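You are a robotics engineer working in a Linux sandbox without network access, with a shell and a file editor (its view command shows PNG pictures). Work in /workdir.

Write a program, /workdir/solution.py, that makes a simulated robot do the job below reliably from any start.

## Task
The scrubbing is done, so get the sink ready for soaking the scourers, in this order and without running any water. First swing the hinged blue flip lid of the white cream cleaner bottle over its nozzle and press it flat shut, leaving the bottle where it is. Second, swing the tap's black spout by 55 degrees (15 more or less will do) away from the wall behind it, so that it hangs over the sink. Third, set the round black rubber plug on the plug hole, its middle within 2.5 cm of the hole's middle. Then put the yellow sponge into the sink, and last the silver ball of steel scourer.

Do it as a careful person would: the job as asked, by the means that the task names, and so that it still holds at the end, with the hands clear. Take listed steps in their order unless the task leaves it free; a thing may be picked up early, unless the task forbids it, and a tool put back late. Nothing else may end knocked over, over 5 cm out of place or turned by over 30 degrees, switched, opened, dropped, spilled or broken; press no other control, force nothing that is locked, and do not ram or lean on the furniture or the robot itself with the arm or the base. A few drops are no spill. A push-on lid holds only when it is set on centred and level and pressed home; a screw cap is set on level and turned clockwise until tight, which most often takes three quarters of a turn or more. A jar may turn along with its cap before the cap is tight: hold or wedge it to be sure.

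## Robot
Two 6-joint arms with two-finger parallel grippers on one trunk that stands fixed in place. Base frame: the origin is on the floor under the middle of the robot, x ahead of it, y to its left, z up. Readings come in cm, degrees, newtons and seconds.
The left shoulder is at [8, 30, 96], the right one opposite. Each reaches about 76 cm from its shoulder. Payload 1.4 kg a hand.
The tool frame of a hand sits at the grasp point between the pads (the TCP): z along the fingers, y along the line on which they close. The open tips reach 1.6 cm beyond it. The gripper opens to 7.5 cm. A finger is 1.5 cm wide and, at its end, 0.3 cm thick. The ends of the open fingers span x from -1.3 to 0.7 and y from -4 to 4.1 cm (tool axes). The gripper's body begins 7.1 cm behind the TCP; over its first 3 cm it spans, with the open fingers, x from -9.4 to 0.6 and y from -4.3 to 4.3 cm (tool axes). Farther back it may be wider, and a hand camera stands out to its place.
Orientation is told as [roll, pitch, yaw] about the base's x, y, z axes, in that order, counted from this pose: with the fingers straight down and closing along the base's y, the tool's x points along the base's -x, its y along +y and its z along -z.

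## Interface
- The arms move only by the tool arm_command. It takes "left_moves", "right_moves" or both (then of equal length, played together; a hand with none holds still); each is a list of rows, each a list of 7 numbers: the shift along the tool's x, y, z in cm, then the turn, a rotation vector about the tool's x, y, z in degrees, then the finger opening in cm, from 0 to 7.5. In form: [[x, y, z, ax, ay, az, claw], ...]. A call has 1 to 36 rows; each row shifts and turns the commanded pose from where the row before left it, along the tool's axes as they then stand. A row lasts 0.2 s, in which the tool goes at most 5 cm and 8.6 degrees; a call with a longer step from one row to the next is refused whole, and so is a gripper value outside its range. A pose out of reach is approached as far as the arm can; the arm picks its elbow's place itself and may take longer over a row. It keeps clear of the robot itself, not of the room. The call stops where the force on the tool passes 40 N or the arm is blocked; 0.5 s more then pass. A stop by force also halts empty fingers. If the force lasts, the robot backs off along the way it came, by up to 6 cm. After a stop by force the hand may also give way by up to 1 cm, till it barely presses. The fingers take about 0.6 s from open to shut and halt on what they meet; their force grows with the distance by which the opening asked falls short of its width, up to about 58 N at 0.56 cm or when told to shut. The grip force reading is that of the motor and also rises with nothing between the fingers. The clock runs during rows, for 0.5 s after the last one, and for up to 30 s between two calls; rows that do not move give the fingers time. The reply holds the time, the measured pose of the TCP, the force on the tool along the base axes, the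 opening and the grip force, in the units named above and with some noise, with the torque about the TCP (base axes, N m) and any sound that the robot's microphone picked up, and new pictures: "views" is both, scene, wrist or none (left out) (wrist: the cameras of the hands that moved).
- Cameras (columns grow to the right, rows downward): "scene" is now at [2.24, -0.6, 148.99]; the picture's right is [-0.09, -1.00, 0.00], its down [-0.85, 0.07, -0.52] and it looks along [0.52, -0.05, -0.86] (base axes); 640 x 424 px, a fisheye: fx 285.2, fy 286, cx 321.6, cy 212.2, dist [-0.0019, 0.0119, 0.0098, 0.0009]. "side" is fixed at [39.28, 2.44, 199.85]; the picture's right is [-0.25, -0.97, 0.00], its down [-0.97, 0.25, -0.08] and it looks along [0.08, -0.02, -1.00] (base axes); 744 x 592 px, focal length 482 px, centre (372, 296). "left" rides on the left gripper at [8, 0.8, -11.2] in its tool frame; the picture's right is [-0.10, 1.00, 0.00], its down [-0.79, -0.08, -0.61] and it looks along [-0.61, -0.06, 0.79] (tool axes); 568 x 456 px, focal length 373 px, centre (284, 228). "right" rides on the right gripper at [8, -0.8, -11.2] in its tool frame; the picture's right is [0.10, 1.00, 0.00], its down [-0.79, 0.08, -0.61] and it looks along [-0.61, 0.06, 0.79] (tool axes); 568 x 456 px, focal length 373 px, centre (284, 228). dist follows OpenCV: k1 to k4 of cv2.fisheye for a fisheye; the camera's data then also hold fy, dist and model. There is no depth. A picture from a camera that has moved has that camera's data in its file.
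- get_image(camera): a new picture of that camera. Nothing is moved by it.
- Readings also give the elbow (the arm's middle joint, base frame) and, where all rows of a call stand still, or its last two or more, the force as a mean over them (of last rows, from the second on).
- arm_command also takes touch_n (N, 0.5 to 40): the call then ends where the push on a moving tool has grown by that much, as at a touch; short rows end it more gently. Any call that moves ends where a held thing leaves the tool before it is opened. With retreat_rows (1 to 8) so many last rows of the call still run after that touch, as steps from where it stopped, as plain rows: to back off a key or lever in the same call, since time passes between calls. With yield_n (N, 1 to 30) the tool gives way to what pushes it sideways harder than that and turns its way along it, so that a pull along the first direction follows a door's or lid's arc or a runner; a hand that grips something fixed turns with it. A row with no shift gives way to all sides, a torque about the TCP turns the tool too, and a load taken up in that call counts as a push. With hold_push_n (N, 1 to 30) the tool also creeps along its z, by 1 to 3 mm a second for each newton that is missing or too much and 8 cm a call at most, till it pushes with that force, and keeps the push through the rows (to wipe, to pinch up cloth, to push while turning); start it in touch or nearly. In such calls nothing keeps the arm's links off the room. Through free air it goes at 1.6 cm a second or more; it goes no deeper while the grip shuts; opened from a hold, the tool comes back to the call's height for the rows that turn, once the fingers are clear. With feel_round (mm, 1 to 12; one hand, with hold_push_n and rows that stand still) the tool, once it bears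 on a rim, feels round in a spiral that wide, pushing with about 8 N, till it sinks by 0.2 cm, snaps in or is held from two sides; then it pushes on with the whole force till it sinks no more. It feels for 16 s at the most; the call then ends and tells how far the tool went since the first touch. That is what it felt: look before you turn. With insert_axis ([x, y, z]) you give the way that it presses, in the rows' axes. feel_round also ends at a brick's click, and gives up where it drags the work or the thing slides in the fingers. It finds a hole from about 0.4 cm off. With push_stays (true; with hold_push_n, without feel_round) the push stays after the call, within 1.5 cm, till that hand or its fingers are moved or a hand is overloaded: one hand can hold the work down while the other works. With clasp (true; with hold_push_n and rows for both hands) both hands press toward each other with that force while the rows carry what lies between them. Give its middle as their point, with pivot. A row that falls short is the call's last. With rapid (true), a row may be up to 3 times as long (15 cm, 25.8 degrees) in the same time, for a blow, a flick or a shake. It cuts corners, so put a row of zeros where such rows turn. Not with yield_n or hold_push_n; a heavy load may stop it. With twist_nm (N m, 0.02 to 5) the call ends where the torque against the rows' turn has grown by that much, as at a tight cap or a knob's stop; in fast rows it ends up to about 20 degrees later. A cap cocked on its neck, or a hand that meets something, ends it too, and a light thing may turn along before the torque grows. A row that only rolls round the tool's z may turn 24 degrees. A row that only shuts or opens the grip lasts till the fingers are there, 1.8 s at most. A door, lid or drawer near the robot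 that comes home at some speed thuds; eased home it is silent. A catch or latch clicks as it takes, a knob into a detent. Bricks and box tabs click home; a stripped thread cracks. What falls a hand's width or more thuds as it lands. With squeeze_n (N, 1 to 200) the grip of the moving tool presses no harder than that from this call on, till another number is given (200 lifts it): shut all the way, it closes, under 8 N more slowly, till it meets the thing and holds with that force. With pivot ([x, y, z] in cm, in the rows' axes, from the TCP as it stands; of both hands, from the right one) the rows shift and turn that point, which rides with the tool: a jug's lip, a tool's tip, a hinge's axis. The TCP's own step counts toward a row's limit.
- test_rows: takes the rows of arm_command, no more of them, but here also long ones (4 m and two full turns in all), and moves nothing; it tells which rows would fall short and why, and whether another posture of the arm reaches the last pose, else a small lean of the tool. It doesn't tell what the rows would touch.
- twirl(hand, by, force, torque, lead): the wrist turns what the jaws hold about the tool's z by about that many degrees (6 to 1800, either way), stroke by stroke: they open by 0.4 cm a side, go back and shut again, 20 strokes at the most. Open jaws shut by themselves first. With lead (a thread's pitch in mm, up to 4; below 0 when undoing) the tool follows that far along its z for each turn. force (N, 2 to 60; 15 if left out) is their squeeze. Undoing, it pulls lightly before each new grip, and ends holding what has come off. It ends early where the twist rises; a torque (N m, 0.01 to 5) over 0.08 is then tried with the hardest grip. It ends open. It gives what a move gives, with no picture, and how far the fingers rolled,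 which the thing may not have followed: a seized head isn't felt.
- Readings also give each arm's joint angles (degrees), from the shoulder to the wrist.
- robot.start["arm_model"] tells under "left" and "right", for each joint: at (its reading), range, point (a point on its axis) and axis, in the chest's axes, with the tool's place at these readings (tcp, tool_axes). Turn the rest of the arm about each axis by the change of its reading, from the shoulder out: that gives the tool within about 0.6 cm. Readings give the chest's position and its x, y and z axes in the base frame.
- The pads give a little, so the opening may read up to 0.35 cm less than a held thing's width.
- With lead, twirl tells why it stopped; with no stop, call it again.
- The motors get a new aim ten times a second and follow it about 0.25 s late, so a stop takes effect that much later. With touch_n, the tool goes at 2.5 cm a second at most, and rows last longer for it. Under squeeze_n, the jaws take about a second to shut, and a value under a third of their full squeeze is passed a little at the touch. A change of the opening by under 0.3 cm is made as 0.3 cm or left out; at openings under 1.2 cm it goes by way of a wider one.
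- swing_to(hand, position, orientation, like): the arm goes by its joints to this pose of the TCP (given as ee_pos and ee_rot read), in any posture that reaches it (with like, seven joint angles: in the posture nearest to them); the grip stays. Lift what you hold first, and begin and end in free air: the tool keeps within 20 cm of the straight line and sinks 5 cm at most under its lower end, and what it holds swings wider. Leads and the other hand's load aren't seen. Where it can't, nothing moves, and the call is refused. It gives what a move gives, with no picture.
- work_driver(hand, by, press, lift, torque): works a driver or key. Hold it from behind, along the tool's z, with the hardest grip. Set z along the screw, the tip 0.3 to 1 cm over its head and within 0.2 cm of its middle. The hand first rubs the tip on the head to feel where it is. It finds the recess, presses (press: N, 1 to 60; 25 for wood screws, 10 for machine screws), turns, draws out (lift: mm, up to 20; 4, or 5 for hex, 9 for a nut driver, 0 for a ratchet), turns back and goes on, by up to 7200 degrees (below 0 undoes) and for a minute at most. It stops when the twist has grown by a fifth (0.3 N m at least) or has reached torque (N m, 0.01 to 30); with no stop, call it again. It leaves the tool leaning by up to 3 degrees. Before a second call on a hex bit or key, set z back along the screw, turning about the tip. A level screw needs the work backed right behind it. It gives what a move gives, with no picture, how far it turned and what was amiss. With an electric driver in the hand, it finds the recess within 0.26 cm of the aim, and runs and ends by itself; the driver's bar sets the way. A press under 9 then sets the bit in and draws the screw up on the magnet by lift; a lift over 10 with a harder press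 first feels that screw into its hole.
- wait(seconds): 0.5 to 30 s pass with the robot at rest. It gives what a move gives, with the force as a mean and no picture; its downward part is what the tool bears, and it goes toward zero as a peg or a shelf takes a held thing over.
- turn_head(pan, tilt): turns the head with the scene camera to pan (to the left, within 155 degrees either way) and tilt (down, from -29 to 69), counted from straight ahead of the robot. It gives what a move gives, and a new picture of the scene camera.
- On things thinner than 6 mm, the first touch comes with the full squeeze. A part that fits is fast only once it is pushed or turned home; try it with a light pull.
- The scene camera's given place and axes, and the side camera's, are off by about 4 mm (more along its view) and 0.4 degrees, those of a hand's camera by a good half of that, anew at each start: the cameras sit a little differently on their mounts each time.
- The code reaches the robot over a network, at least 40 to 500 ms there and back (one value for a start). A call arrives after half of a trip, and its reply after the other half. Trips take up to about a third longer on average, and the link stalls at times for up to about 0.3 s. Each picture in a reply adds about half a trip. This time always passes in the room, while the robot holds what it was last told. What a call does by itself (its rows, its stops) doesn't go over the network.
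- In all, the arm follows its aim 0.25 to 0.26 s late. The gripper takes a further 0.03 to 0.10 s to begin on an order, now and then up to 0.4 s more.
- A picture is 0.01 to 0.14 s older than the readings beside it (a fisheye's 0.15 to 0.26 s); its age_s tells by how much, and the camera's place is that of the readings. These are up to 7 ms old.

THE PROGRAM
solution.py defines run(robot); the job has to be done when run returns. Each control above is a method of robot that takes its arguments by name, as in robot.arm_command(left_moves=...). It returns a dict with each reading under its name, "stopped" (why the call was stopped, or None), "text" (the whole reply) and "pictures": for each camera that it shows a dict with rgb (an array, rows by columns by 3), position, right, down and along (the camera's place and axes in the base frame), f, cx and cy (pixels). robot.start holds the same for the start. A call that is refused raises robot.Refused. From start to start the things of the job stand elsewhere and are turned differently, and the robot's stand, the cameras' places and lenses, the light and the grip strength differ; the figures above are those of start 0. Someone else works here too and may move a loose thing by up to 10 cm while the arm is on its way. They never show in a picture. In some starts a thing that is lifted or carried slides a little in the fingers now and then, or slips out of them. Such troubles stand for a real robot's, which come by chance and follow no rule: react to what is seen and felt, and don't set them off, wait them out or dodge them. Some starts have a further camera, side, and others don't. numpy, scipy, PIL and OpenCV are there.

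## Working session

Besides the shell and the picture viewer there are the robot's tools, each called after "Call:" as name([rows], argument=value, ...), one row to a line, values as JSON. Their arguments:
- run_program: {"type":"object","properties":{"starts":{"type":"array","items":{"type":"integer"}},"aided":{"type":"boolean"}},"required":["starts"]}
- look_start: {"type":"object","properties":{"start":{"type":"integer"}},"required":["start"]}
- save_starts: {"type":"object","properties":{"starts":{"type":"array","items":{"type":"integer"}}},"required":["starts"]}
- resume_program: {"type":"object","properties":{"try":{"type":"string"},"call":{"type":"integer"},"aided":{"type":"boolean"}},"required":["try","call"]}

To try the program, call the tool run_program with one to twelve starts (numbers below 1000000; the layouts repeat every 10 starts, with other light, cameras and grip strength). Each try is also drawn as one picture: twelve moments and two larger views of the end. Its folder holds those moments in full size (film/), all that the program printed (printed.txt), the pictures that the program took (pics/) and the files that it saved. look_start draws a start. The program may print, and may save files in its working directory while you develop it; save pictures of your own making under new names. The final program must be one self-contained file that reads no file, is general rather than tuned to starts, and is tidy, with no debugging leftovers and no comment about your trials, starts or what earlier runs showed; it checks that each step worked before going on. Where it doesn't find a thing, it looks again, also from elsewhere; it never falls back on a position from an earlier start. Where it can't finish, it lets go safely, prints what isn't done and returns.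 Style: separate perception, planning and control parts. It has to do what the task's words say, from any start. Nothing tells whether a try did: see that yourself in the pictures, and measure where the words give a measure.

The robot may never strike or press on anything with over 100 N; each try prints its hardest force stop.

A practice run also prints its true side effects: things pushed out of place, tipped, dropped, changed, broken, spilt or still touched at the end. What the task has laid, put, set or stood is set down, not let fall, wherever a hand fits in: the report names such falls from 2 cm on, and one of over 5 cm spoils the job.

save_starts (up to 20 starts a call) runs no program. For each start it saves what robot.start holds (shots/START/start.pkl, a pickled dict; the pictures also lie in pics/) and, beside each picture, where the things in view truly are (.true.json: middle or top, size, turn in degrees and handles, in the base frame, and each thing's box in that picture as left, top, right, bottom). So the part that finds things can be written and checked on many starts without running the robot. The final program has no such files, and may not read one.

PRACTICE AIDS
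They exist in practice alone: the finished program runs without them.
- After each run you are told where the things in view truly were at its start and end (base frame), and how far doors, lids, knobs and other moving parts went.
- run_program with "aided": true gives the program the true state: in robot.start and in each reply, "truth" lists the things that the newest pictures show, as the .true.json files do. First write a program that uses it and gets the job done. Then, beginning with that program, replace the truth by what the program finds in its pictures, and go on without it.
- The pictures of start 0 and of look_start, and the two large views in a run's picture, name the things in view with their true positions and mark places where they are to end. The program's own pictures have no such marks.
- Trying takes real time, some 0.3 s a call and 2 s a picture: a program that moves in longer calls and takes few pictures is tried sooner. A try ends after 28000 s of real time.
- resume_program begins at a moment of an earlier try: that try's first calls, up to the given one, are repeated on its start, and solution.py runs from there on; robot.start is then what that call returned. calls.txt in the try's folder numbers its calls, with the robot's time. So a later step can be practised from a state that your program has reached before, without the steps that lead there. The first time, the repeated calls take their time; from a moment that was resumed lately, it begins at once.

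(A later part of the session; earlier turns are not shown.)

Call:
run_program(starts=[0,3,4,9], aided=true)

```text
start 0: the program ran to its end; ended at 140 s after 81 calls; force stops 0; side effects: none; picture: runs/014_start0/film.png
truly, at the start (base frame, cm): cream cleaner flip lid middle [44.8, 21.5, 108.2], turned to 120.0 degrees (shut 0.0, open 150.0); tap spout middle [77.8, -17.4, 110.6], turned to 55.0 degrees (shut -100.0, open 60.0); sink plug middle [40.7, 0.8, 87.5], turned -100.0 degrees; plug hole top [56.5, -23.7, 71.8], turned -90.0 degrees; sponge middle [58.3, 8.6, 88.0]; sink top [58.8, -23.8, 72.4], turned -90.0 degrees; steel scourer middle [37.5, 9.5, 87.7]; cream cleaner middle [41.5, 21.5, 96.3], turned -90.0 degrees; small burner cap middle [45.5, 44.9, 86.4], turned -90.0 degrees; pan support middle [45.5, 44.9, 86.2], turned -90.0 degrees; sponge cloth middle [58.1, 7.6, 86.5], its own corners [[52.5, 16.7, 86.2], [51.9, -1.2, 86.2], [52.7, -1.0, 86.6], [53.3, 16.8, 86.6]], 53% lying open; oven knob middle [28.7, 37.5, 79.0], turned to 0.0 degrees (shut 0.0, open 240.0); pan support middle [71.0, 44.9, 86.2], turned -90.0 degrees; belly pot middle [71.0, 44.9, 92.7], turned -138.0 degrees; pot lid middle [71.0, 44.9, 99.5], turned -90.0 degrees; back right ring knob middle [28.7, 61.5, 79.0], turned to 0.0 degrees (shut 0.0, open 160.0)
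truly, at the end (base frame, cm): cream cleaner flip lid middle [44.8, 21.5, 108.2], turned to 120.0 degrees (shut 0.0, open 150.0); tap spout middle [77.8, -17.4, 110.6], turned to 55.0 degrees (shut -100.0, open 60.0); sink plug middle [40.7, 0.9, 87.5], turned -100.0 degrees; plug hole top [56.5, -23.7, 71.8], turned -90.0 degrees; sponge middle [58.5, 8.9, 88.0]; sink top [58.8, -23.8, 72.4], turned -90.0 degrees; steel scourer middle [37.5, 9.5, 87.7]; small burner cap middle [45.5, 44.9, 86.4], turned -90.0 degrees; pan support middle [45.5, 44.9, 86.2], turned -90.0 degrees; cream cleaner middle [41.5, 21.5, 96.3], turned -90.0 degrees; oven knob middle [28.7, 37.5, 79.0], turned to 0.0 degrees (shut 0.0, open 240.0); back right ring knob middle [28.7, 61.5, 79.0], turned to 0.0 degrees (shut 0.0, open 160.0); front right ring knob middle [28.7, 69.0, 79.0], turned to 0.0 degrees (shut 0.0, open 160.0); pot lid middle [71.0, 44.9, 99.5], turned -90.0 degrees; large burner cap middle [45.5, 75.9, 86.4], turned -90.0 degrees; belly pot middle [71.0, 44.9, 92.7], turned -138.0 degrees
truly, parts that move: cream cleaner flip lid turns from 0 (shut) to 150 (open) degrees: 120 at the start, 120 to 120 on the way, 120 at the end; tap spout turns from -100 (shut) to 60 (open) degrees: 55 at the start, 55 to 55 on the way, 55 at the end; oven knob turns from 0 (shut) to 240 (open) degrees: 0 at the start, 0 to 0 on the way, 0 at the end; back right ring knob turns from 0 (shut) to 160 (open) degrees: 0 at the start, 0 to 0 on the way, 0 at the end; front right ring knob turns from 0 (shut) to 160 (open) degrees: 0 at the start, 0 to 0 on the way, 0 at the end; tap lever turns from 0 (shut) to 30 (open) degrees: 0 at the start, 0 to 0 on the way, 0 at the end; tap heat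 knob turns from 0 (shut) to 95 (open) degrees: -0 at the start, -0 to -0 on the way, -0 at the end; left sink cupboard door turns from 0 (shut) to 105 (open) degrees: 0 at the start, 0 to 0 on the way, 0 at the end
0.3, 2.2]  
[104] right [54.47  4.13 87.62 37.7  46.6 ] short [ 0.03 -0.2  -0.45] gap 7.5 grip 0.0 F [1.6, -0.1, 1.7]  
[105] right [54.63  4.2  87.59 37.8  47.1 ] short [-0.13 -0.27 -0.67] gap 7.5 grip 0.0 F [3.4, 2.4, 2.6]  
[106] right [54.69  4.25 87.51 37.8  47.3 ] short [-0.19 -0.32 -0.84] gap 7.5 grip 0.1 F [-3.8, -2.7, 3.0]  
TOUCH cloth [2.4  2.24 2.   1.76 1.52 1.47 1.44 1.36] tilt 47.300000000000004
[108] right [54.42  4.1  89.03 37.77 45.6 ] short [ 0.08 -0.17  0.14] gap 7.5 grip 0.0 F [0.4, -0.5, -2.3]  
[110] right [52.59  2.28 93.24 37.57 45.9 ] short [-0.07 -0.03 -0.03] gap 7.5 grip 0.0 F [6.5, 5.0, 0.5]  
[115] right [36.22  8.85 94.46 52.15 30.1 ] short [ 0.06 -0.11 -0.26] gap 7.5 grip 0.0 F [-4.5, -6.3, -1.6]  
  [115] fit_scourer -> [37.03  8.03 86.16] yaw 0 q=[0.7, 1.23]
[119] right [35.18  5.41 89.72 51.5  29.8 ] short [-0.06  0.18 -0.06] gap 7.5 grip 0.1 F [3.6, 4.9, -0.2]  
  [119] fit_scourer -> [37.66  8.77 85.42] yaw 0 q=[0.63, 1.36]
FIT scourer Thing(name='scourer', base=array([37.66,  8.77, 85.42]), yaw=0.0, flipped=False, lean=(0.0, 0.0)) [37.48  8.54 87.62 51.98 30.  ]
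[121] right [35.93  6.4  88.66 51.45 30.3 ] short [-0.05  0.09 -0.24] gap 7.5 grip 0.1 F [-4.8, -3.7, -0.1]  
[122] right [35.76  6.66 88.46 51.9  30.4 ] short [ 0.06 -0.09 -0.28] gap 7.5 grip 0.0 F [1.5, 1.9, 3.2]  
[124] right [35.89  6.45 88.28 51.7  30.3 ] short [ 0.05 -0.05 -0.14] gap 7.5 grip 0.1 F [2.3, 3.0, 0.6]  
[125] right [35.95  6.44 88.1  51.7  30.3 ] short [-0.01 -0.04 -0.21] gap 7.5 grip 0.2 F [1.1, 1.1, 2.6]  
[126] right [35.96  6.4  87.69 51.6  30.1 ] short [-0.02  0.   -0.05] gap 7.5 grip 0.0 F [-0.9, 0.4, 1.3]  
[127] right [35.9   6.34 87.58 51.6  30.1 ] short [ 0.04  0.06 -0.19] gap 7.5 grip 0.0 F [-0.6, 0.4, 2.1]  
[128] right [35.91  6.34 87.57 51.65 30.1 ] short [ 0.03  0.06 -0.43] gap 7.5 grip 0.0 F [-1.1, -0.6, 3.5]  
[129] right [35.93  6.33 87.54 51.7  30.1 ] short [ 0.01  0.07 -0.65] gap 7.5 grip 0.0 F [-0.5, 0.6, 4.7]  
[130] right [35.93  6.37 87.52 51.75 30.1 ] short [ 0.01  0.03 -0.88] gap 7.48 grip 0.1 F [0.2, 0.0, 7.6]  
TOUCH counter at scourer [2.68 2.27 2.16 2.15 2.12 2.1 ] tilt 30.101655133620987
[132] right [35.98  6.38 89.17 51.65 29.9 ] short [-0.04  0.02 -0.03] gap 7.5 grip 0.0 F [0.0, -0.4, -1.6]  
[134] right [35.53  6.25 93.65 52.15 30.  ] short [ 0.1  -0.08 -0.03] gap 7.5 grip 0.1 F [1.0, -1.0, -2.2]  
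[140] right [ 34.83 -34.09 108.26  -8.23  60.5 ] short [-0.12  0.05 -0.26] gap 7.5 grip 0.0 F [2.2, 2.0, 2.5]

start 3: the program ran to its end; ended at 97 s after 72 calls; force stops 0; side effects: none; picture: runs/014_start3/film.png
truly, at the start (base frame, cm): cream cleaner flip lid middle [49.8, 16.5, 108.2], turned to 120.0 degrees (shut 0.0, open 150.0); tap spout middle [82.8, -22.4, 110.6], turned to 55.0 degrees (shut -100.0, open 60.0); sink plug middle [47.3, -2.0, 87.5], turned 106.0 degrees; plug hole top [61.5, -28.8, 71.8], turned -90.0 degrees; sponge middle [63.3, 3.6, 88.0]; sink top [63.8, -28.8, 72.4], turned -90.0 degrees; steel scourer middle [42.5, 4.5, 87.7]; oven knob middle [33.7, 32.5, 79.0], turned to 0.0 degrees (shut 0.0, open 240.0); small burner cap middle [50.5, 39.9, 86.4], turned -90.0 degrees; pan support middle [50.5, 39.9, 86.2], turned -90.0 degrees; cream cleaner middle [46.5, 16.5, 96.3], turned -90.0 degrees; sponge cloth middle [63.1, 2.6, 86.5], its own corners [[57.5, 11.7, 86.2], [56.9, -6.2, 86.2], [57.7, -6.0, 86.6], [58.3, 11.8, 86.6]], 53% lying open; pan support middle [76.0, 39.9, 86.2], turned -90.0 degrees; belly pot middle [76.0, 39.9, 92.7], turned -138.0 degrees; pot lid middle [76.0, 39.9, 99.5], turned -90.0 degrees; right sink cupboard door middle [37.3, -34.8, 46.4], turned to 0.0 degrees (shut 0.0, open 88.0)
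truly, at the end (base frame, cm): cream cleaner flip lid middle [49.8, 16.5, 108.2], turned to 120.0 degrees (shut 0.0, open 150.0); tap spout middle [82.8, -22.4, 110.6], turned to 55.0 degrees (shut -100.0, open 60.0); sink plug middle [47.3, -2.0, 87.5], turned 106.0 degrees; plug hole top [61.5, -28.8, 71.8], turned -90.0 degrees; sponge middle [63.9, 4.6, 88.1]; sink top [63.8, -28.8, 72.4], turned -90.0 degrees; steel scourer middle [42.1, 5.6, 87.7]; small burner cap middle [50.5, 39.9, 86.4], turned -90.0 degrees; pan support middle [50.5, 39.9, 86.2], turned -90.0 degrees; oven knob middle [33.7, 32.5, 79.0], turned to 0.0 degrees (shut 0.0, open 240.0); cream cleaner middle [46.5, 16.5, 96.3], turned -90.0 degrees; back right ring knob middle [33.7, 56.5, 79.0], turned to 0.0 degrees (shut 0.0, open 160.0); front right ring knob middle [33.7, 64.0, 79.0], turned to 0.0 degrees (shut 0.0, open 160.0); large burner cap middle [50.5, 70.9, 86.4], turned -90.0 degrees; pan support middle [50.5, 70.9, 86.2], turned -90.0 degrees; front left ring knob middle [33.7, 71.5, 79.0], turned to 0.0 degrees (shut 0.0, open 160.0)
truly, parts that move: cream cleaner flip lid turns from 0 (shut) to 150 (open) degrees: 120 at the start, 120 to 120 on the way, 120 at the end; tap spout turns from -100 (shut) to 60 (open) degrees: 55 at the start, 55 to 55 on the way, 55 at the end; oven knob turns from 0 (shut) to 240 (open) degrees: 0 at the start, 0 to 0 on the way, 0 at the end; right sink cupboard door turns from 0 (shut) to 88 (open) degrees: 0 at the start, 0 to 0 on the way, 0 at the end; tap lever turns from 0 (shut) to 30 (open) degrees: 0 at the start, 0 to 0 on the way, 0 at the end; tap heat knob turns from 0 (shut) to 95 (open) degrees: -0 at the start, -0 to -0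 on the way, -0 at the end; back right ring knob turns from 0 (shut) to 160 (open) degrees: 0 at the start, 0 to 0 on the way, 0 at the end; front right ring knob turns from 0 (shut) to 160 (open) degrees: 0 at the start, 0 to 0 on the way, 0 at the end
F [3.3, 0.8, 2.7]  
[68] right [60.57  1.15 89.46 47.37 47.31] short [-0.47 -0.21 -0.45] gap 7.51 grip 0.1 F [4.2, 0.8, 2.5]  
[69] right [60.76  1.26 89.44 47.29 48.01] short [-0.66 -0.32 -0.68] gap 7.51 grip 0.1 F [5.6, 2.6, 2.2]  
[70] right [60.88  1.37 89.34 47.33 48.52] short [-0.78 -0.43 -0.83] gap 7.51 grip 0.0 F [-1.0, -0.8, 2.9]  
TOUCH cloth [2.13 1.97 1.87 1.88 1.85 1.83 1.73] tilt 48.5180119468266
[72] right [60.19  0.98 92.02 47.36 46.6 ] short [-0.09 -0.04 -1.01] gap 7.51 grip 0.0 F [-7.7, -4.1, -1.9]  
[73] right [58.33 -1.2  94.24 46.87 45.2 ] short [0.01 0.1  0.44] gap 7.51 grip 0.0 F [7.4, 3.5, 1.4]  
[77] right [38.68  3.   94.06 29.3  29.7 ] short [ 0.07 -0.05  0.14] gap 7.51 grip 0.2 F [0.4, 0.3, 0.0]  
  [77] fit_scourer -> [41.75  6.99 87.25] yaw 0 q=[0.69, 1.62]
[80] right [39.07  5.54 90.67 29.55 29.7 ] short [-0.03 -0.06  0.08] gap 7.51 grip 0.0 F [-3.0, -5.4, -0.6]  
  [80] fit_scourer -> [41.63  6.99 86.95] yaw 0 q=[0.64, 1.45]
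FIT scourer Thing(name='scourer', base=array([41.63,  6.99, 86.95]), yaw=0.0, flipped=False, lean=(0.0, 0.0)) [41.37  6.84 89.15 29.12 30.  ]
[82] right [39.06  5.62 89.9  29.6  30.  ] short [ 0.04 -0.05  0.05] gap 7.51 grip 0.0 F [-0.3, -0.4, 2.2]  
[82] right [39.04  5.62 89.64 29.7  29.9 ] short [ 0.06 -0.05  0.06] gap 7.51 grip 0.1 F [-0.1, -0.7, 1.9]  
[83] right [39.08  5.66 89.34 29.6  30.  ] short [ 0.02 -0.09  0.11] gap 7.51 grip 0.1 F [1.8, 1.7, 1.3]  
[84] right [39.02  5.67 89.14 29.7  29.9 ] short [ 0.08 -0.1   0.06] gap 7.51 grip 0.1 F [0.1, 0.4, 0.6]  
[85] right [39.01  5.67 88.88 29.7  29.9 ] short [ 0.09 -0.1   0.07] gap 7.51 grip 0.0 F [-0.5, -2.3, 2.9]  
[86] right [39.    5.69 88.86 29.7  29.9 ] short [ 0.1  -0.12 -0.16] gap 7.47 grip 0.1 F [0.1, -0.1, 2.7]  
[86] right [39.02  5.68 88.85 29.7  29.9 ] short [ 0.08 -0.11 -0.4 ] gap 7.47 grip 0.1 F [3.1, 1.3, 5.5]  
[87] right [39.01  5.69 88.83 29.7  30.  ] short [ 0.09 -0.12 -0.63] gap 7.47 grip 0.1 F [0.6, 0.3, 6.9]  
[88] right [39.04  5.7  88.79 29.7  30.  ] short [ 0.06 -0.13 -0.84] gap 7.47 grip 0.0 F [2.0, 2.1, 7.9]  
TOUCH counter at scourer [2.69 2.39 2.19 1.93 1.91 1.9  1.88 1.84] tilt 30.00105806674176
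[90] right [39.04  5.74 90.35 29.35 29.7 ] short [ 0.06 -0.17  0.1 ] gap 7.51 grip 0.0 F [4.8, 6.1, -0.4]  
[91] right [38.68  5.42 94.83 29.55 29.7 ] short [ 0.07 -0.04  0.32] gap 7.51 grip 0.1 F [-0.2, -1.9, -3.0]  
[96] right [ 34.66 -34.07 107.99  -8.    60.4 ] short [0.07 0.03 0.01] gap 7.51 grip 0.1 F [0.9, 3.3, 1.0]

start 4: the program ran to its end; ended at 123 s after 92 calls; force stops 0; side effects: none; picture: runs/014_start4/film.png
truly, at the start (base frame, cm): cream cleaner flip lid middle [44.8, 21.5, 108.2], turned to 120.0 degrees (shut 0.0, open 150.0); tap spout middle [77.8, -17.4, 110.6], turned to 55.0 degrees (shut -100.0, open 60.0); sink plug middle [48.1, 9.7, 87.5], turned 92.0 degrees; plug hole top [56.5, -23.7, 71.8], turned -90.0 degrees; sponge middle [58.3, 8.6, 88.0]; sink top [58.8, -23.8, 72.4], turned -90.0 degrees; steel scourer middle [37.5, 9.5, 87.7]; cream cleaner middle [41.5, 21.5, 96.3], turned -90.0 degrees; pan support middle [45.5, 44.9, 86.2], turned -90.0 degrees; sponge cloth middle [58.1, 7.6, 86.5], its own corners [[52.5, 16.7, 86.2], [51.9, -1.2, 86.2], [52.7, -1.0, 86.6], [53.3, 16.8, 86.6]], 53% lying open; oven knob middle [28.7, 37.5, 79.0], turned to 0.0 degrees (shut 0.0, open 240.0); pan support middle [71.0, 44.9, 86.2], turned -90.0 degrees; belly pot middle [71.0, 44.9, 92.7], turned -138.0 degrees; pot lid middle [71.0, 44.9, 99.5], turned -90.0 degrees; back right ring knob middle [28.7, 61.5, 79.0], turned to 0.0 degrees (shut 0.0, open 160.0); cutlery holder middle [84.1, 10.4, 92.7], turned -93.0 degrees
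truly, at the end (base frame, cm): cream cleaner flip lid middle [44.8, 21.5, 108.2], turned to 120.0 degrees (shut 0.0, open 150.0); tap spout middle [77.8, -17.4, 110.6], turned to 55.0 degrees (shut -100.0, open 60.0); sink plug middle [48.1, 9.7, 87.5], turned 92.0 degrees; plug hole top [56.5, -23.7, 71.8], turned -90.0 degrees; sponge middle [58.5, 8.8, 88.0]; sink top [58.8, -23.8, 72.4], turned -90.0 degrees; steel scourer middle [37.5, 9.5, 87.7]; small burner cap middle [45.5, 44.9, 86.4], turned -90.0 degrees; pan support middle [45.5, 44.9, 86.2], turned -90.0 degrees; cream cleaner middle [41.5, 21.5, 96.3], turned -90.0 degrees; oven knob middle [28.7, 37.5, 79.0], turned to 0.0 degrees (shut 0.0, open 240.0); front right ring knob middle [28.7, 69.0, 79.0], turned to 0.0 degrees (shut 0.0, open 160.0); pot lid middle [71.0, 44.9, 99.5], turned -90.0 degrees; belly pot middle [71.0, 44.9, 92.7], turned -138.0 degrees; pan support middle [45.5, 75.9, 86.2], turned -90.0 degrees; pan support middle [71.0, 44.9, 86.2], turned -90.0 degrees
truly, parts that move: cream cleaner flip lid turns from 0 (shut) to 150 (open) degrees: 120 at the start, 120 to 120 on the way, 120 at the end; tap spout turns from -100 (shut) to 60 (open) degrees: 55 at the start, 55 to 55 on the way, 55 at the end; oven knob turns from 0 (shut) to 240 (open) degrees: 0 at the start, 0 to 0 on the way, 0 at the end; back right ring knob turns from 0 (shut) to 160 (open) degrees: 0 at the start, 0 to 0 on the way, 0 at the end; front right ring knob turns from 0 (shut) to 160 (open) degrees: 0 at the start, 0 to 0 on the way, 0 at the end; tap lever turns from 0 (shut) to 30 (open) degrees: 0 at the start, 0 to 0 on the way, 0 at the end; tap heat knob turns from 0 (shut) to 95 (open) degrees: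 -0 at the start, -0 to -0 on the way, -0 at the end; left sink cupboard door turns from 0 (shut) to 105 (open) degrees: 0 at the start, 0 to 0 on the way, 0 at the end
7.5 grip 0.2 F [2.2, 2.4, 4.1]  
TOUCH cloth [2.63 2.23 2.01 1.78 1.64 1.49 1.47 1.4  1.39 1.36] tilt 44.30059367011882
[93] right [53.86  4.46 89.51 30.93 41.6 ] short [ 0.3  -0.03  0.62] gap 7.5 grip 0.0 F [-4.1, -3.7, -3.4]  
[95] right [51.91  3.2  94.15 31.13 41.7 ] short [ 0.18 -0.01  0.44] gap 7.5 grip 0.1 F [6.7, 3.8, 0.4]  
[99] right [35.14  8.02 93.8  52.2  29.6 ] short [0.09 0.16 0.4 ] gap 7.5 grip 0.0 F [4.2, 5.6, 1.1]  
  [99] fit_scourer -> [37.25 10.05 86.3 ] yaw 0 q=[0.66, 1.52]
[102] right [35.29  7.43 89.59 52.05 29.8 ] short [0.07 0.16 0.21] gap 7.5 grip 0.0 F [0.5, 0.5, 1.8]  
[103] right [35.24  7.58 89.76 52.25 29.7 ] short [0.19 0.17 0.25] gap 7.5 grip 0.0 F [-6.0, -6.9, -0.9]  
  [103] fit_scourer -> [37.19  9.77 86.21] yaw 0 q=[0.49, 1.29]
FIT scourer Thing(name='scourer', base=array([37.19,  9.77, 86.21]), yaw=0.0, flipped=False, lean=(0.0, 0.0)) [37.01  9.54 88.41 52.55 30.  ]
[105] right [35.33  7.33 89.05 52.15 29.8 ] short [0.1  0.14 0.16] gap 7.5 grip 0.0 F [0.0, 1.5, 1.2]  
[106] right [35.31  7.43 89.16 52.15 29.6 ] short [0.22 0.18 0.2 ] gap 7.5 grip 0.0 F [-6.0, -7.5, -1.4]  
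[107] right [35.48  7.58 88.94 52.15 30.1 ] short [0.05 0.03 0.17] gap 7.5 grip 0.1 F [0.0, 0.3, 2.2]  
[108] right [35.46  7.56 88.67 52.15 30.  ] short [0.07 0.05 0.19] gap 7.5 grip 0.1 F [0.3, 1.3, 3.0]  
[108] right [35.43  7.53 88.46 52.15 30.  ] short [0.1  0.08 0.15] gap 7.5 grip 0.1 F [0.3, 0.0, 2.7]  
[109] right [35.42  7.5  88.24 52.15 30.  ] short [0.11 0.11 0.12] gap 7.5 grip 0.1 F [0.9, 0.9, 1.5]  
[110] right [35.34  7.57 88.   52.25 30.  ] short [0.19 0.04 0.11] gap 7.5 grip 0.1 F [-2.3, -2.4, 4.0]  
[111] right [35.42  7.48 88.   52.15 30.  ] short [ 0.11  0.13 -0.14] gap 7.5 grip 0.1 F [0.7, 0.4, 3.7]  
[112] right [35.43  7.48 87.98 52.2  30.  ] short [ 0.1   0.13 -0.37] gap 7.48 grip 0.0 F [0.6, 2.1, 5.9]  
[113] right [35.43  7.49 87.97 52.2  30.  ] short [ 0.1   0.12 -0.61] gap 7.48 grip 0.1 F [0.5, 2.4, 7.5]  
[114] right [35.43  7.49 87.95 52.2  30.  ] short [ 0.1   0.12 -0.84] gap 7.48 grip 0.0 F [1.3, 2.1, 9.4]  
TOUCH counter at scourer [2.73 2.46 2.25 2.03 1.79 1.79 1.77 1.76 1.74] tilt 29.999999999999996
[116] right [35.44  7.46 89.15 52.2  29.6 ] short [0.09 0.15 0.46] gap 7.5 grip 0.1 F [-0.7, 1.1, -3.1]  
[117] right [35.17  6.97 93.98 52.2  29.8 ] short [0.02 0.18 0.42] gap 7.5 grip 0.1 F [0.3, 0.2, -1.6]  
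[123] right [ 34.57 -34.11 108.    -8.23  60.4 ] short [0.15 0.08 0.  ] gap 7.5 grip 0.1 F [-0.7, 0.1, -1.4]

start 9: the program crashed; ended at 57 s after 41 calls; force stops 0; side effects: none; picture: runs/014_start9/film.png
truly, at the start (base frame, cm): cream cleaner flip lid middle [49.8, 26.5, 108.2], turned to 120.0 degrees (shut 0.0, open 150.0); tap spout middle [82.8, -12.4, 110.6], turned to 55.0 degrees (shut -100.0, open 60.0); sink plug middle [48.6, 9.3, 87.5], turned -105.0 degrees; plug hole top [61.5, -18.7, 71.8], turned -90.0 degrees; sponge middle [63.3, 13.6, 88.0]; sink top [63.8, -18.8, 72.4], turned -90.0 degrees; steel scourer middle [42.5, 14.5, 87.7]; oven knob middle [33.7, 42.5, 79.0], turned to 0.0 degrees (shut 0.0, open 240.0); pan support middle [50.5, 49.9, 86.2], turned -90.0 degrees; cream cleaner middle [46.5, 26.5, 96.3], turned -90.0 degrees; sponge cloth middle [63.1, 12.6, 86.5], its own corners [[57.5, 21.7, 86.2], [56.9, 3.8, 86.2], [57.7, 4.0, 86.6], [58.3, 21.8, 86.6]], 53% lying open; belly pot middle [76.0, 49.9, 92.7], turned -138.0 degrees; pan support middle [76.0, 49.9, 86.2], turned -90.0 degrees; pot lid middle [76.0, 49.9, 99.5], turned -90.0 degrees; right sink cupboard door middle [37.3, -24.8, 46.4], turned to 0.0 degrees (shut 0.0, open 88.0)
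truly, at the end (base frame, cm): cream cleaner flip lid middle [49.8, 26.5, 108.2], turned to 120.0 degrees (shut 0.0, open 150.0); tap spout middle [82.8, -12.4, 110.6], turned to 55.0 degrees (shut -100.0, open 60.0); sink plug middle [48.6, 9.3, 87.5], turned -105.0 degrees; plug hole top [61.5, -18.7, 71.8], turned -90.0 degrees; sponge middle [63.3, 13.6, 88.0]; sink top [63.8, -18.8, 72.4], turned -90.0 degrees; steel scourer middle [42.4, 14.6, 87.7]; sponge cloth middle [63.1, 12.6, 86.5], its own corners [[57.5, 21.7, 86.2], [56.9, 3.8, 86.2], [57.7, 4.0, 86.6], [58.3, 21.8, 86.6]], 53% lying open; cream cleaner middle [46.5, 26.5, 96.3], turned -90.0 degrees; oven knob middle [33.7, 42.5, 79.0], turned to 0.0 degrees (shut 0.0, open 240.0); small burner cap middle [50.5, 49.9, 86.4], turned -90.0 degrees; pan support middle [50.5, 49.9, 86.2], turned -90.0 degrees; tap heat knob middle [79.7, -1.0, 92.6], turned to -0.0 degrees (shut 0.0, open 95.0); tap lever middle [79.9, -5.3, 96.1], turned to 0.0 degrees (shut 0.0, open 30.0); back right ring knob middle [33.7, 66.5, 79.0], turned to 0.0 degrees (shut 0.0, open 160.0); cutlery holder middle [89.1, 15.4, 92.7], turned -93.0 degrees
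truly, parts that move: cream cleaner flip lid turns from 0 (shut) to 150 (open) degrees: 120 at the start, 120 to 120 on the way, 120 at the end; tap spout turns from -100 (shut) to 60 (open) degrees: 55 at the start, 55 to 55 on the way, 55 at the end; oven knob turns from 0 (shut) to 240 (open) degrees: 0 at the start, 0 to 0 on the way, 0 at the end; right sink cupboard door turns from 0 (shut) to 88 (open) degrees: 0 at the start, 0 to 0 on the way, 0 at the end; back right ring knob turns from 0 (shut) to 160 (open) degrees: 0 at the start, 0 to 0 on the way, 0 at the end; front right ring knob turns from 0 (shut) to 160 (open) degrees: 0 at the start, 0 to 0 on the way, 0 at the end; tap heat knob turns from 0 (shut) to 95 (open) degrees: -0 at the start, -0 to -0 on the way, -0 at the end; tap lever turns from 0 (shut) to 30 (open) degrees: 0 at the start, 0 to 0 on the way, 0 at the end
 0.3 F [1.2, 1.2, 3.2]  
TOUCH disc [2.96 2.97 2.97 2.9  2.89] tilt 39.202462816932176
[42] right [49.09  9.26 89.53 57.92 37.6 ] short [ 0.07 -0.04  0.2 ] gap 4.99 grip 0.1 F [-0.7, -0.4, -1.4]  
[44] right [49.11  9.29 89.84 57.9  38.  ] short [ 0.05 -0.07 -0.11] gap 7.5 grip 0.1 F [0.4, 0.7, -1.5]  
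[45] right [49.27  9.04 88.68 57.6  38.  ] short [-0.1   0.07 -0.02] gap 7.5 grip 0.0 F [-8.9, -6.6, -0.1]  
[46] right [49.25  9.03 88.41 57.6  38.  ] short [-0.08  0.08  0.  ] gap 7.5 grip 0.1 F [5.3, 4.6, 2.2]  
[47] right [49.23  9.   88.2  57.6  37.9 ] short [-0.06  0.11 -0.04] gap 7.5 grip 0.1 F [1.1, 0.3, 1.8]  
[48] right [49.23  9.02 88.   57.6  38.  ] short [-0.06  0.09 -0.09] gap 7.5 grip 0.0 F [0.4, 1.3, 2.3]  
[49] right [49.24  9.   87.8  57.54 38.1 ] short [-0.07  0.11 -0.14] gap 7.5 grip 0.1 F [-0.1, 0.6, 1.1]  
[49] right [49.23  9.01 87.59 57.54 38.1 ] short [-0.06  0.1  -0.18] gap 7.5 grip 0.0 F [-1.5, -0.2, 2.4]  
[50] right [49.31  9.06 87.37 57.54 38.2 ] short [-0.14  0.05 -0.21] gap 7.5 grip 0.2 F [-0.7, -0.5, 1.3]  
[51] right [49.35  9.05 87.19 57.48 38.4 ] short [-0.18  0.06 -0.28] gap 7.5 grip 0.0 F [1.1, 1.8, 2.9]  
[52] right [49.35  9.06 87.16 57.48 38.4 ] short [-0.18  0.05 -0.5 ] gap 7.5 grip 0.0 F [1.1, 1.2, 3.8]  
[53] right [49.35  9.07 87.15 57.6  38.5 ] short [-0.18  0.04 -0.74] gap 7.5 grip 0.0 F [1.9, 1.6, 5.8]  
[54] right [49.31  9.11 87.14 57.72 38.6 ] short [-0.14  0.   -0.98] gap 7.5 grip 0.0 F [2.7, 2.3, 4.6]  
TOUCH counter at plug [3.25 3.04 2.84 2.64 2.43 2.21 2.03 2.   1.99 1.98] tilt 38.60027414740964
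[55] right [49.16  8.86 88.22 57.51 37.7 ] short [0.01 0.25 0.44] gap 7.5 grip 0.0 F [0.2, 0.1, -2.5]  
[57] right [47.3   5.97 92.86 57.34 37.7 ] short [-0.1   0.02  0.33] gap 7.5 grip 0.1 F [4.5, 3.6, 0.0]  
Traceback (most recent call last):
  File "solution.py", line 1557, in run
    try: _run(robot)
         ~~~~^^^^^^^
  File "solution.py", line 1572, in _run
    job.travel(h, view_pose(grasp_pose(thing, grasp)), GRIPS[name].opening)
                            ~~~~~~~~~~^^^^^^^^^^^^^^
  File "solution.py", line 994, in grasp_pose
    tip, inward = sponge_corner(thing, grasp.corner)
                                       ^^^^^^^^^^^^
AttributeError: 'NoneType' object has no attribute 'corner'
```

```bash
cd /workdir && cat build.sh && wc -l src/*.py dev/*.py && cat src/00_head.py src/10_geometry.py src/20_shapes.py
```

```text
#!/bin/bash
cd /workdir
if [ "$1" = final ]; then cat src/*.py > solution.py; else cat src/*.py dev/hooks.py "$@" > solution.py; fi
python -m pyflakes solution.py 2>/dev/null; python -c "import ast;ast.parse(open('solution.py').read())"
    25 src/00_head.py
   128 src/10_geometry.py
   136 src/20_shapes.py
   451 src/30_perception.py
   136 src/40_planning.py
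   204 src/45_plans.py
   144 src/50_control.py
   291 src/60_job.py
     2 dev/arm.py
    55 dev/base.py
    19 dev/c1.py
    37 dev/collect.py
    40 dev/data.py
    24 dev/e1.py
    27 dev/e2.py
    32 dev/e3.py
    21 dev/e4.py
    19 dev/f1.py
    26 dev/f2.py
    45 dev/f3.py
    33 dev/fits.py
    43 dev/hooks.py
    61 dev/kin.py
    22 dev/l1.py
    10 dev/mont.py
    29 dev/p1.py
    17 dev/r1.py
    21 dev/r2.py
    28 dev/r3.py
     9 dev/s1.py
    12 dev/t1.py
    19 dev/t2.py
    25 dev/t3.py
    44 dev/t4.py
    16 dev/t5.py
    13 dev/t6.py
    14 dev/t7.py
  2278 total
"""Gets a sink ready for soaking the scourers.

In this order: shut the cleaner's flip lid, swing the spout over the sink, set the plug on the
plug hole, lay the sponge in the sink, lay the steel scourer in the sink.

The head camera tells roughly where the things are. Before each touch the hand's own camera fits
a model of known size to the thing, which tells where it is relative to the fingers.

Units are cm and degrees, in the base frame. A hand pose is [x, y, z, yaw, tilt]: the fingers point
`tilt` degrees up from straight down, toward the heading `yaw`, and always close horizontally.

Parts: geometry, shapes, perception, planning, control, the job.
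"""
from contextlib import suppress
from copy import copy
from dataclasses import dataclass, field, replace
from functools import cached_property, partial
from itertools import product

import cv2
import numpy as np
from scipy.ndimage import map_coordinates
from scipy.sparse.csgraph import dijkstra
from scipy.spatial.transform import Rotation


# ======================================================================================
# Geometry
# ======================================================================================

UP = np.array([0.0, 0.0, 1.0])
FINGERS_DOWN = np.diag([-1.0, 1.0, -1.0])


def wrap(degrees):
    return (degrees + 180.0) % 360.0 - 180.0


def heading(degrees):
    """The horizontal unit vector(s) of a heading."""
    a = np.radians(degrees)
    return np.stack([np.cos(a), np.sin(a), np.zeros_like(a)], axis=-1)


def bearing(vector):
    """The heading of a vector."""
    return np.degrees(np.arctan2(vector[..., 1], vector[..., 0]))


def apart(a, b):
    """The horizontal distance of two points."""
    return float(np.hypot(a[0] - b[0], a[1] - b[1]))


def turn_z(degrees):
    return Rotation.from_euler("z", degrees, degrees=True).as_matrix()


def circle(radius, z=0.0, count=32):
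    return radius * heading(np.arange(count) * 360.0 / count) + z * UP


def pose_at(point, yaw, tilt):
    return np.array([*point, yaw, tilt], dtype=float)


def shifted(pose, shift):
    return pose + np.array([*shift, 0.0, 0.0])


def tool_axes(poses):
    """The tool's x, y and z axes, as columns, for one pose or many."""
    ahead, left = heading(poses[..., 3]), heading(poses[..., 3] + 90.0)
    tilt = np.radians(poses[..., 4:5])
    x = -np.cos(tilt) * ahead - np.sin(tilt) * UP
    z = np.sin(tilt) * ahead - np.cos(tilt) * UP
    return np.stack([x, left, z], axis=-1)


def backed_off(pose, back, up=0.0):
    """A pose drawn back along its fingers and raised."""
    return shifted(pose, up * UP - back * tool_axes(pose)[:, 2])


def pose_gap(a, b):
    """The length of the way between poses; two degrees of turn count as a centimetre."""
    d = b - a
    return np.maximum(np.linalg.norm(d[..., :3], axis=-1), np.linalg.norm(d[..., 3:], axis=-1) / 2)


class Camera:
    """One picture and the model of the camera that took it."""

    def __init__(self, picture):
        self.rgb = np.asarray(picture["rgb"], dtype=np.float32)
        self.position = np.array(picture["position"], dtype=float)
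        self.axes = np.array([picture["right"], picture["down"], picture["along"]], dtype=float)
        self.focal = np.array([picture["f"], picture.get("fy", picture["f"])], dtype=float)
        self.centre = np.array([picture["cx"], picture["cy"]], dtype=float)
        self.fisheye = np.array(picture["dist"]) if picture.get("model") == "fisheye" else None
        self.shape = self.rgb.shape[:2]
        self.hidden = np.zeros(self.shape, dtype=bool)

    def shrunk(self, factor):
        """The same view in a smaller picture."""
        small = copy(self)
        small.rgb = cv2.resize(self.rgb, None, fx=factor, fy=factor, interpolation=cv2.INTER_AREA)
        small.hidden = cv2.resize(np.float32(self.hidden), None, fx=factor, fy=factor) > 0
        small.shape, small.focal = small.hidden.shape, self.focal * factor
        small.centre = (self.centre + 0.5) * factor - 0.5
        return small

    def _bend(self, angle):
        return angle * np.polyval([*self.fisheye[::-1], 1.0], angle ** 2)

    def project(self, points):
        local = (points - self.position) @ self.axes.T
        if self.fisheye is None:
            scale = 1.0 / np.maximum(local[..., 2], 0.5)
        else:
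            radius = np.maximum(np.linalg.norm(local[..., :2], axis=-1), 1e-9)
            scale = self._bend(np.arctan2(radius, local[..., 2])) / radius
        return self.centre + self.focal * local[..., :2] * scale[..., None]

    def rays(self, pixels):
        flat = (np.asarray(pixels, dtype=float) - self.centre) / self.focal
        radius = np.maximum(np.linalg.norm(flat, axis=-1, keepdims=True), 1e-9)
        if self.fisheye is None:
            angle = np.arctan(radius)
        else:
            angles = np.linspace(0.0, 1.6, 400)
            angle = np.interp(radius, self._bend(angles), angles)
        return np.concatenate([flat / radius * np.sin(angle), np.cos(angle)], axis=-1) @ self.axes

    def on_level(self, pixels, z):
        """Where the rays through these pixels meet a horizontal plane."""
        rays = self.rays(pixels)
        return self.position + rays * (z - self.position[2]) / np.minimum(rays[..., 2:], -1e-3)

    def pixels_per_cm(self, point):
        return self.focal[0] / np.linalg.norm(point - self.position)

    def sees(self, pixels):
        """Which pixels lie in the picture and clear of the robot's own hand."""
        column, row = np.moveaxis(np.round(pixels).astype(int), -1, 0)
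        height, width = self.shape
        inside = (column > 1) & (column < width - 2) & (row > 1) & (row < height - 2)
        return inside & ~self.hidden[np.clip(row, 0, height - 1), np.clip(column, 0, width - 1)]


def sample(image, pixels):
    return map_coordinates(image, [pixels[..., 1], pixels[..., 0]], order=1, mode="nearest")


# ======================================================================================
# Shapes: the sizes of the fixtures and of the things. Where they are is measured in each run.
# ======================================================================================

COUNTER_Z = 86.0
FLOOR_Z = 72.3                          # the bowl's floor
DRAIN_Z = 71.9
DRAIN_RADIUS = 3.6

# The sink unit's own frame: from the plug hole, x toward the back wall, y toward the drainboard.
UNIT_X, UNIT_Y = (-26.5, 31.5), (-27.5, 52.5)
SIDE_WALL_Y = -30.0
BOWL_MIDDLE, BOWL_HALF = np.array([1.2, 0.0]), np.array([18.6, 19.3])
BOWL_CORNER, BOWL_FILLET = 8.3, 4.0
TAP_AT = np.array([22.8, 17.5, 0.0])
SPOUT_ALONG_WALL = -98.0                # the spout's heading when it is swung back
FIXTURES = [                            # capsules: end, end, radius
    ((22.8, 17.5, 86), (22.8, 17.5, 98), 2.8),      # tap body
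    ((18.5, 17.5, 92), (18.5, 11.0, 98), 2.2),      # tap lever and heat knob
    ((26.4, 0.6, 86), (26.4, 0.6, 96), 4.2),        # dish spray
    ((26.4, -2.0, 105), (26.4, 4.5, 105), 2.2),     # its head
    ((23.4, -13.9, 86), (23.4, -13.9, 98), 3.0),    # hand soap
    ((27.6, 34.1, 86), (27.6, 34.1, 102), 6.0),     # cutlery holder
    ((14.5, 68.6, 90), (14.5, 68.6, 92), 11.0),     # pot
    ((6.5, 61.5, 96), (22.5, 75.5, 96), 3.5),       # its handles
]

SPOUT_SPAN, SPOUT_RADIUS, NOZZLE_RADIUS = 21.7, 0.95, 1.4
SPOUT_FOOT_Z, SPOUT_BEND_Z = 98.7, 108.3
NOZZLE_Z = (97.25, 105.75)

CAP_Z, CAP_RADIUS, CAP_HEIGHT = 106.6, 1.82, 1.3    # CAP_Z: the cap's top and the lid's hinge
LID_THICKNESS, HINGE_OUT = 0.8, 2.0
OPEN_LID = 120.0
PLUG_RADIUS, PLUG_HEIGHT, DISC_HEIGHT, KNOB_RADIUS, KNOB_HEIGHT = 2.9, 2.65, 0.35, 0.92, 0.55
SCOURER_RADIUS, SCOURER_HEIGHT, SCOURER_SEEN_HEIGHT = 3.6, 3.4, 4.8
SPONGE_HEIGHT = 2.4
SPONGE_OUTLINE = np.array([
    (-5.5, 3.8), (-4.2, 2.6), (-3.5, 1.2), (-3.3, -0.6), (-3.7, -2.4), (-4.8, -5.1), (-3.2, -5.4),
    (0.0, -5.5), (2.8, -5.4), (4.8, -5.1), (5.4, -4.2), (4.9, -2.0), (4.4, 0.0), (4.5, 2.4),
    (4.7, 4.4), (4.0, 5.1), (1.6, 5.6), (-0.6, 5.7), (-2.8, 5.3), (-4.4, 4.6)])
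SPONGE_CORNERS = [                      # x, y, and the heading from the corner into the sponge
    (-4.8, -5.1, 32.0), (-5.5, 3.8, -10.0), (5.2, -4.8, 138.0), (4.5, 4.9, -138.0)]
FINGER_OUTLINE = np.array([             # as the hand's camera sees it; tool frame, y from the pad
    (-2.51, 0.0, -1.4), (-1.48, -0.02, 0.03), (-0.77, -0.02, 0.83), (-0.19, -0.04, 1.31), (0.85, -0.07, 1.2),
    (0.98, 0.14, 1.09), (0.96, 0.28, 0.42), (0.96, 0.61, -1.44), (0.97, 0.72, -1.79), (0.97, 1.4, -3.41)])
SIZES = {"plug": (PLUG_RADIUS, PLUG_HEIGHT), "scourer": (SCOURER_RADIUS, SCOURER_HEIGHT),
         "sponge": (6.5, SPONGE_HEIGHT)}


@dataclass
class Thing:
    """A loose thing: the middle of its underside, and how it is turned."""
    name: str
    base: np.ndarray
    yaw: float = 0.0
    flipped: bool = False
    lean: tuple = (0.0, 0.0)


@dataclass
class Bottle:
    """The cleaner: the middle of its cap's top, the heading to the hinge, the lid's angle."""
    top: np.ndarray
    yaw: float
    angle: float

    @property
    def hinge(self):
        return self.top + HINGE_OUT * heading(self.yaw)

    def on_lid(self, along, out, angle):
        """The point so far along the lid from its hinge and so far out of its rim's plane."""
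        a, back = np.radians(angle), heading(self.yaw)
        return (self.hinge + along * (np.sin(a) * UP - np.cos(a) * back)
                + out * (np.cos(a) * UP + np.sin(a) * back))


@dataclass
class Spout:
    """The spout: its upright axis (at z = 0) and its heading from there."""
    pivot: np.ndarray
    yaw: float

    def nozzle(self, z):
        return self.pivot + SPOUT_SPAN * heading(self.yaw) + z * UP

    def line(self, count=13):
        """The middle line of the black tube, from the tap to the nozzle."""
        a, half = np.linspace(0.0, np.pi, count)[:, None], SPOUT_SPAN / 2
        arch = half * (1 - np.cos(a)) * heading(self.yaw) + (SPOUT_BEND_Z + half * np.sin(a)) * UP
        return np.vstack([self.pivot + SPOUT_FOOT_Z * UP, self.pivot + arch, self.nozzle(NOZZLE_Z[1])])


@dataclass
class Kitchen:
    """What is known of the room: the plug hole, the unit's heading, and what has been seen."""
    drain: np.ndarray
    yaw: float
    spout: Spout = None
    bottle: Bottle = None
    things: dict = field(default_factory=dict)

    def to_unit(self, points):
        return (points - self.drain * [1, 1, 0]) @ turn_z(self.yaw)

    def from_unit(self, points):
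        return np.asarray(points, dtype=float) @ turn_z(self.yaw).T + self.drain * [1, 1, 0]

    def past_rim(self, points):
        """How far points lie outside the bowl's rim, seen from above; below 0 inside it."""
        q = np.abs(self.to_unit(points)[..., :2] - BOWL_MIDDLE) - (BOWL_HALF - BOWL_CORNER)
        return np.linalg.norm(np.maximum(q, 0), axis=-1) + np.minimum(q.max(-1), 0) - BOWL_CORNER

    def in_bowl(self, thing):
        return bool(self.past_rim(thing.base) < -1.5 and thing.base[2] < COUNTER_Z - 6)

    def capsules(self, ignore):
        """The fixtures and the things that have been seen, but for those named, as capsules."""
        found = [(self.from_unit(a), self.from_unit(b), r) for a, b, r in FIXTURES]
        if "spout" not in ignore:
            line = np.vstack([self.spout.line(5), self.spout.nozzle(NOZZLE_Z[0] + 1)])
            found += [(a, b, 2.0) for a, b in zip(line, line[1:])]
        if self.bottle is not None:
            top, side = self.bottle.top, heading(self.bottle.yaw + 90.0)
            found += [(top + s * side - 19 * UP, top + s * side - 8.5 * UP, 2.6) for s in (-1.7, 1.7)]
            found.append((top - 8 * UP, top - 3.5 * UP, 2.4))
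            if "lid" not in ignore:
                found.append((top - UP, self.bottle.on_lid(2.5, 0.0, self.bottle.angle), 2.6))
        for thing in self.things.values():
            if thing.name not in ignore:
                radius, height = SIZES[thing.name]
                ring = thing.base + circle(radius - height / 2, height / 2, 4)
                found += [(ring[0], ring[2], height / 2 + 0.3), (ring[1], ring[3], height / 2 + 0.3)]
        return found
```

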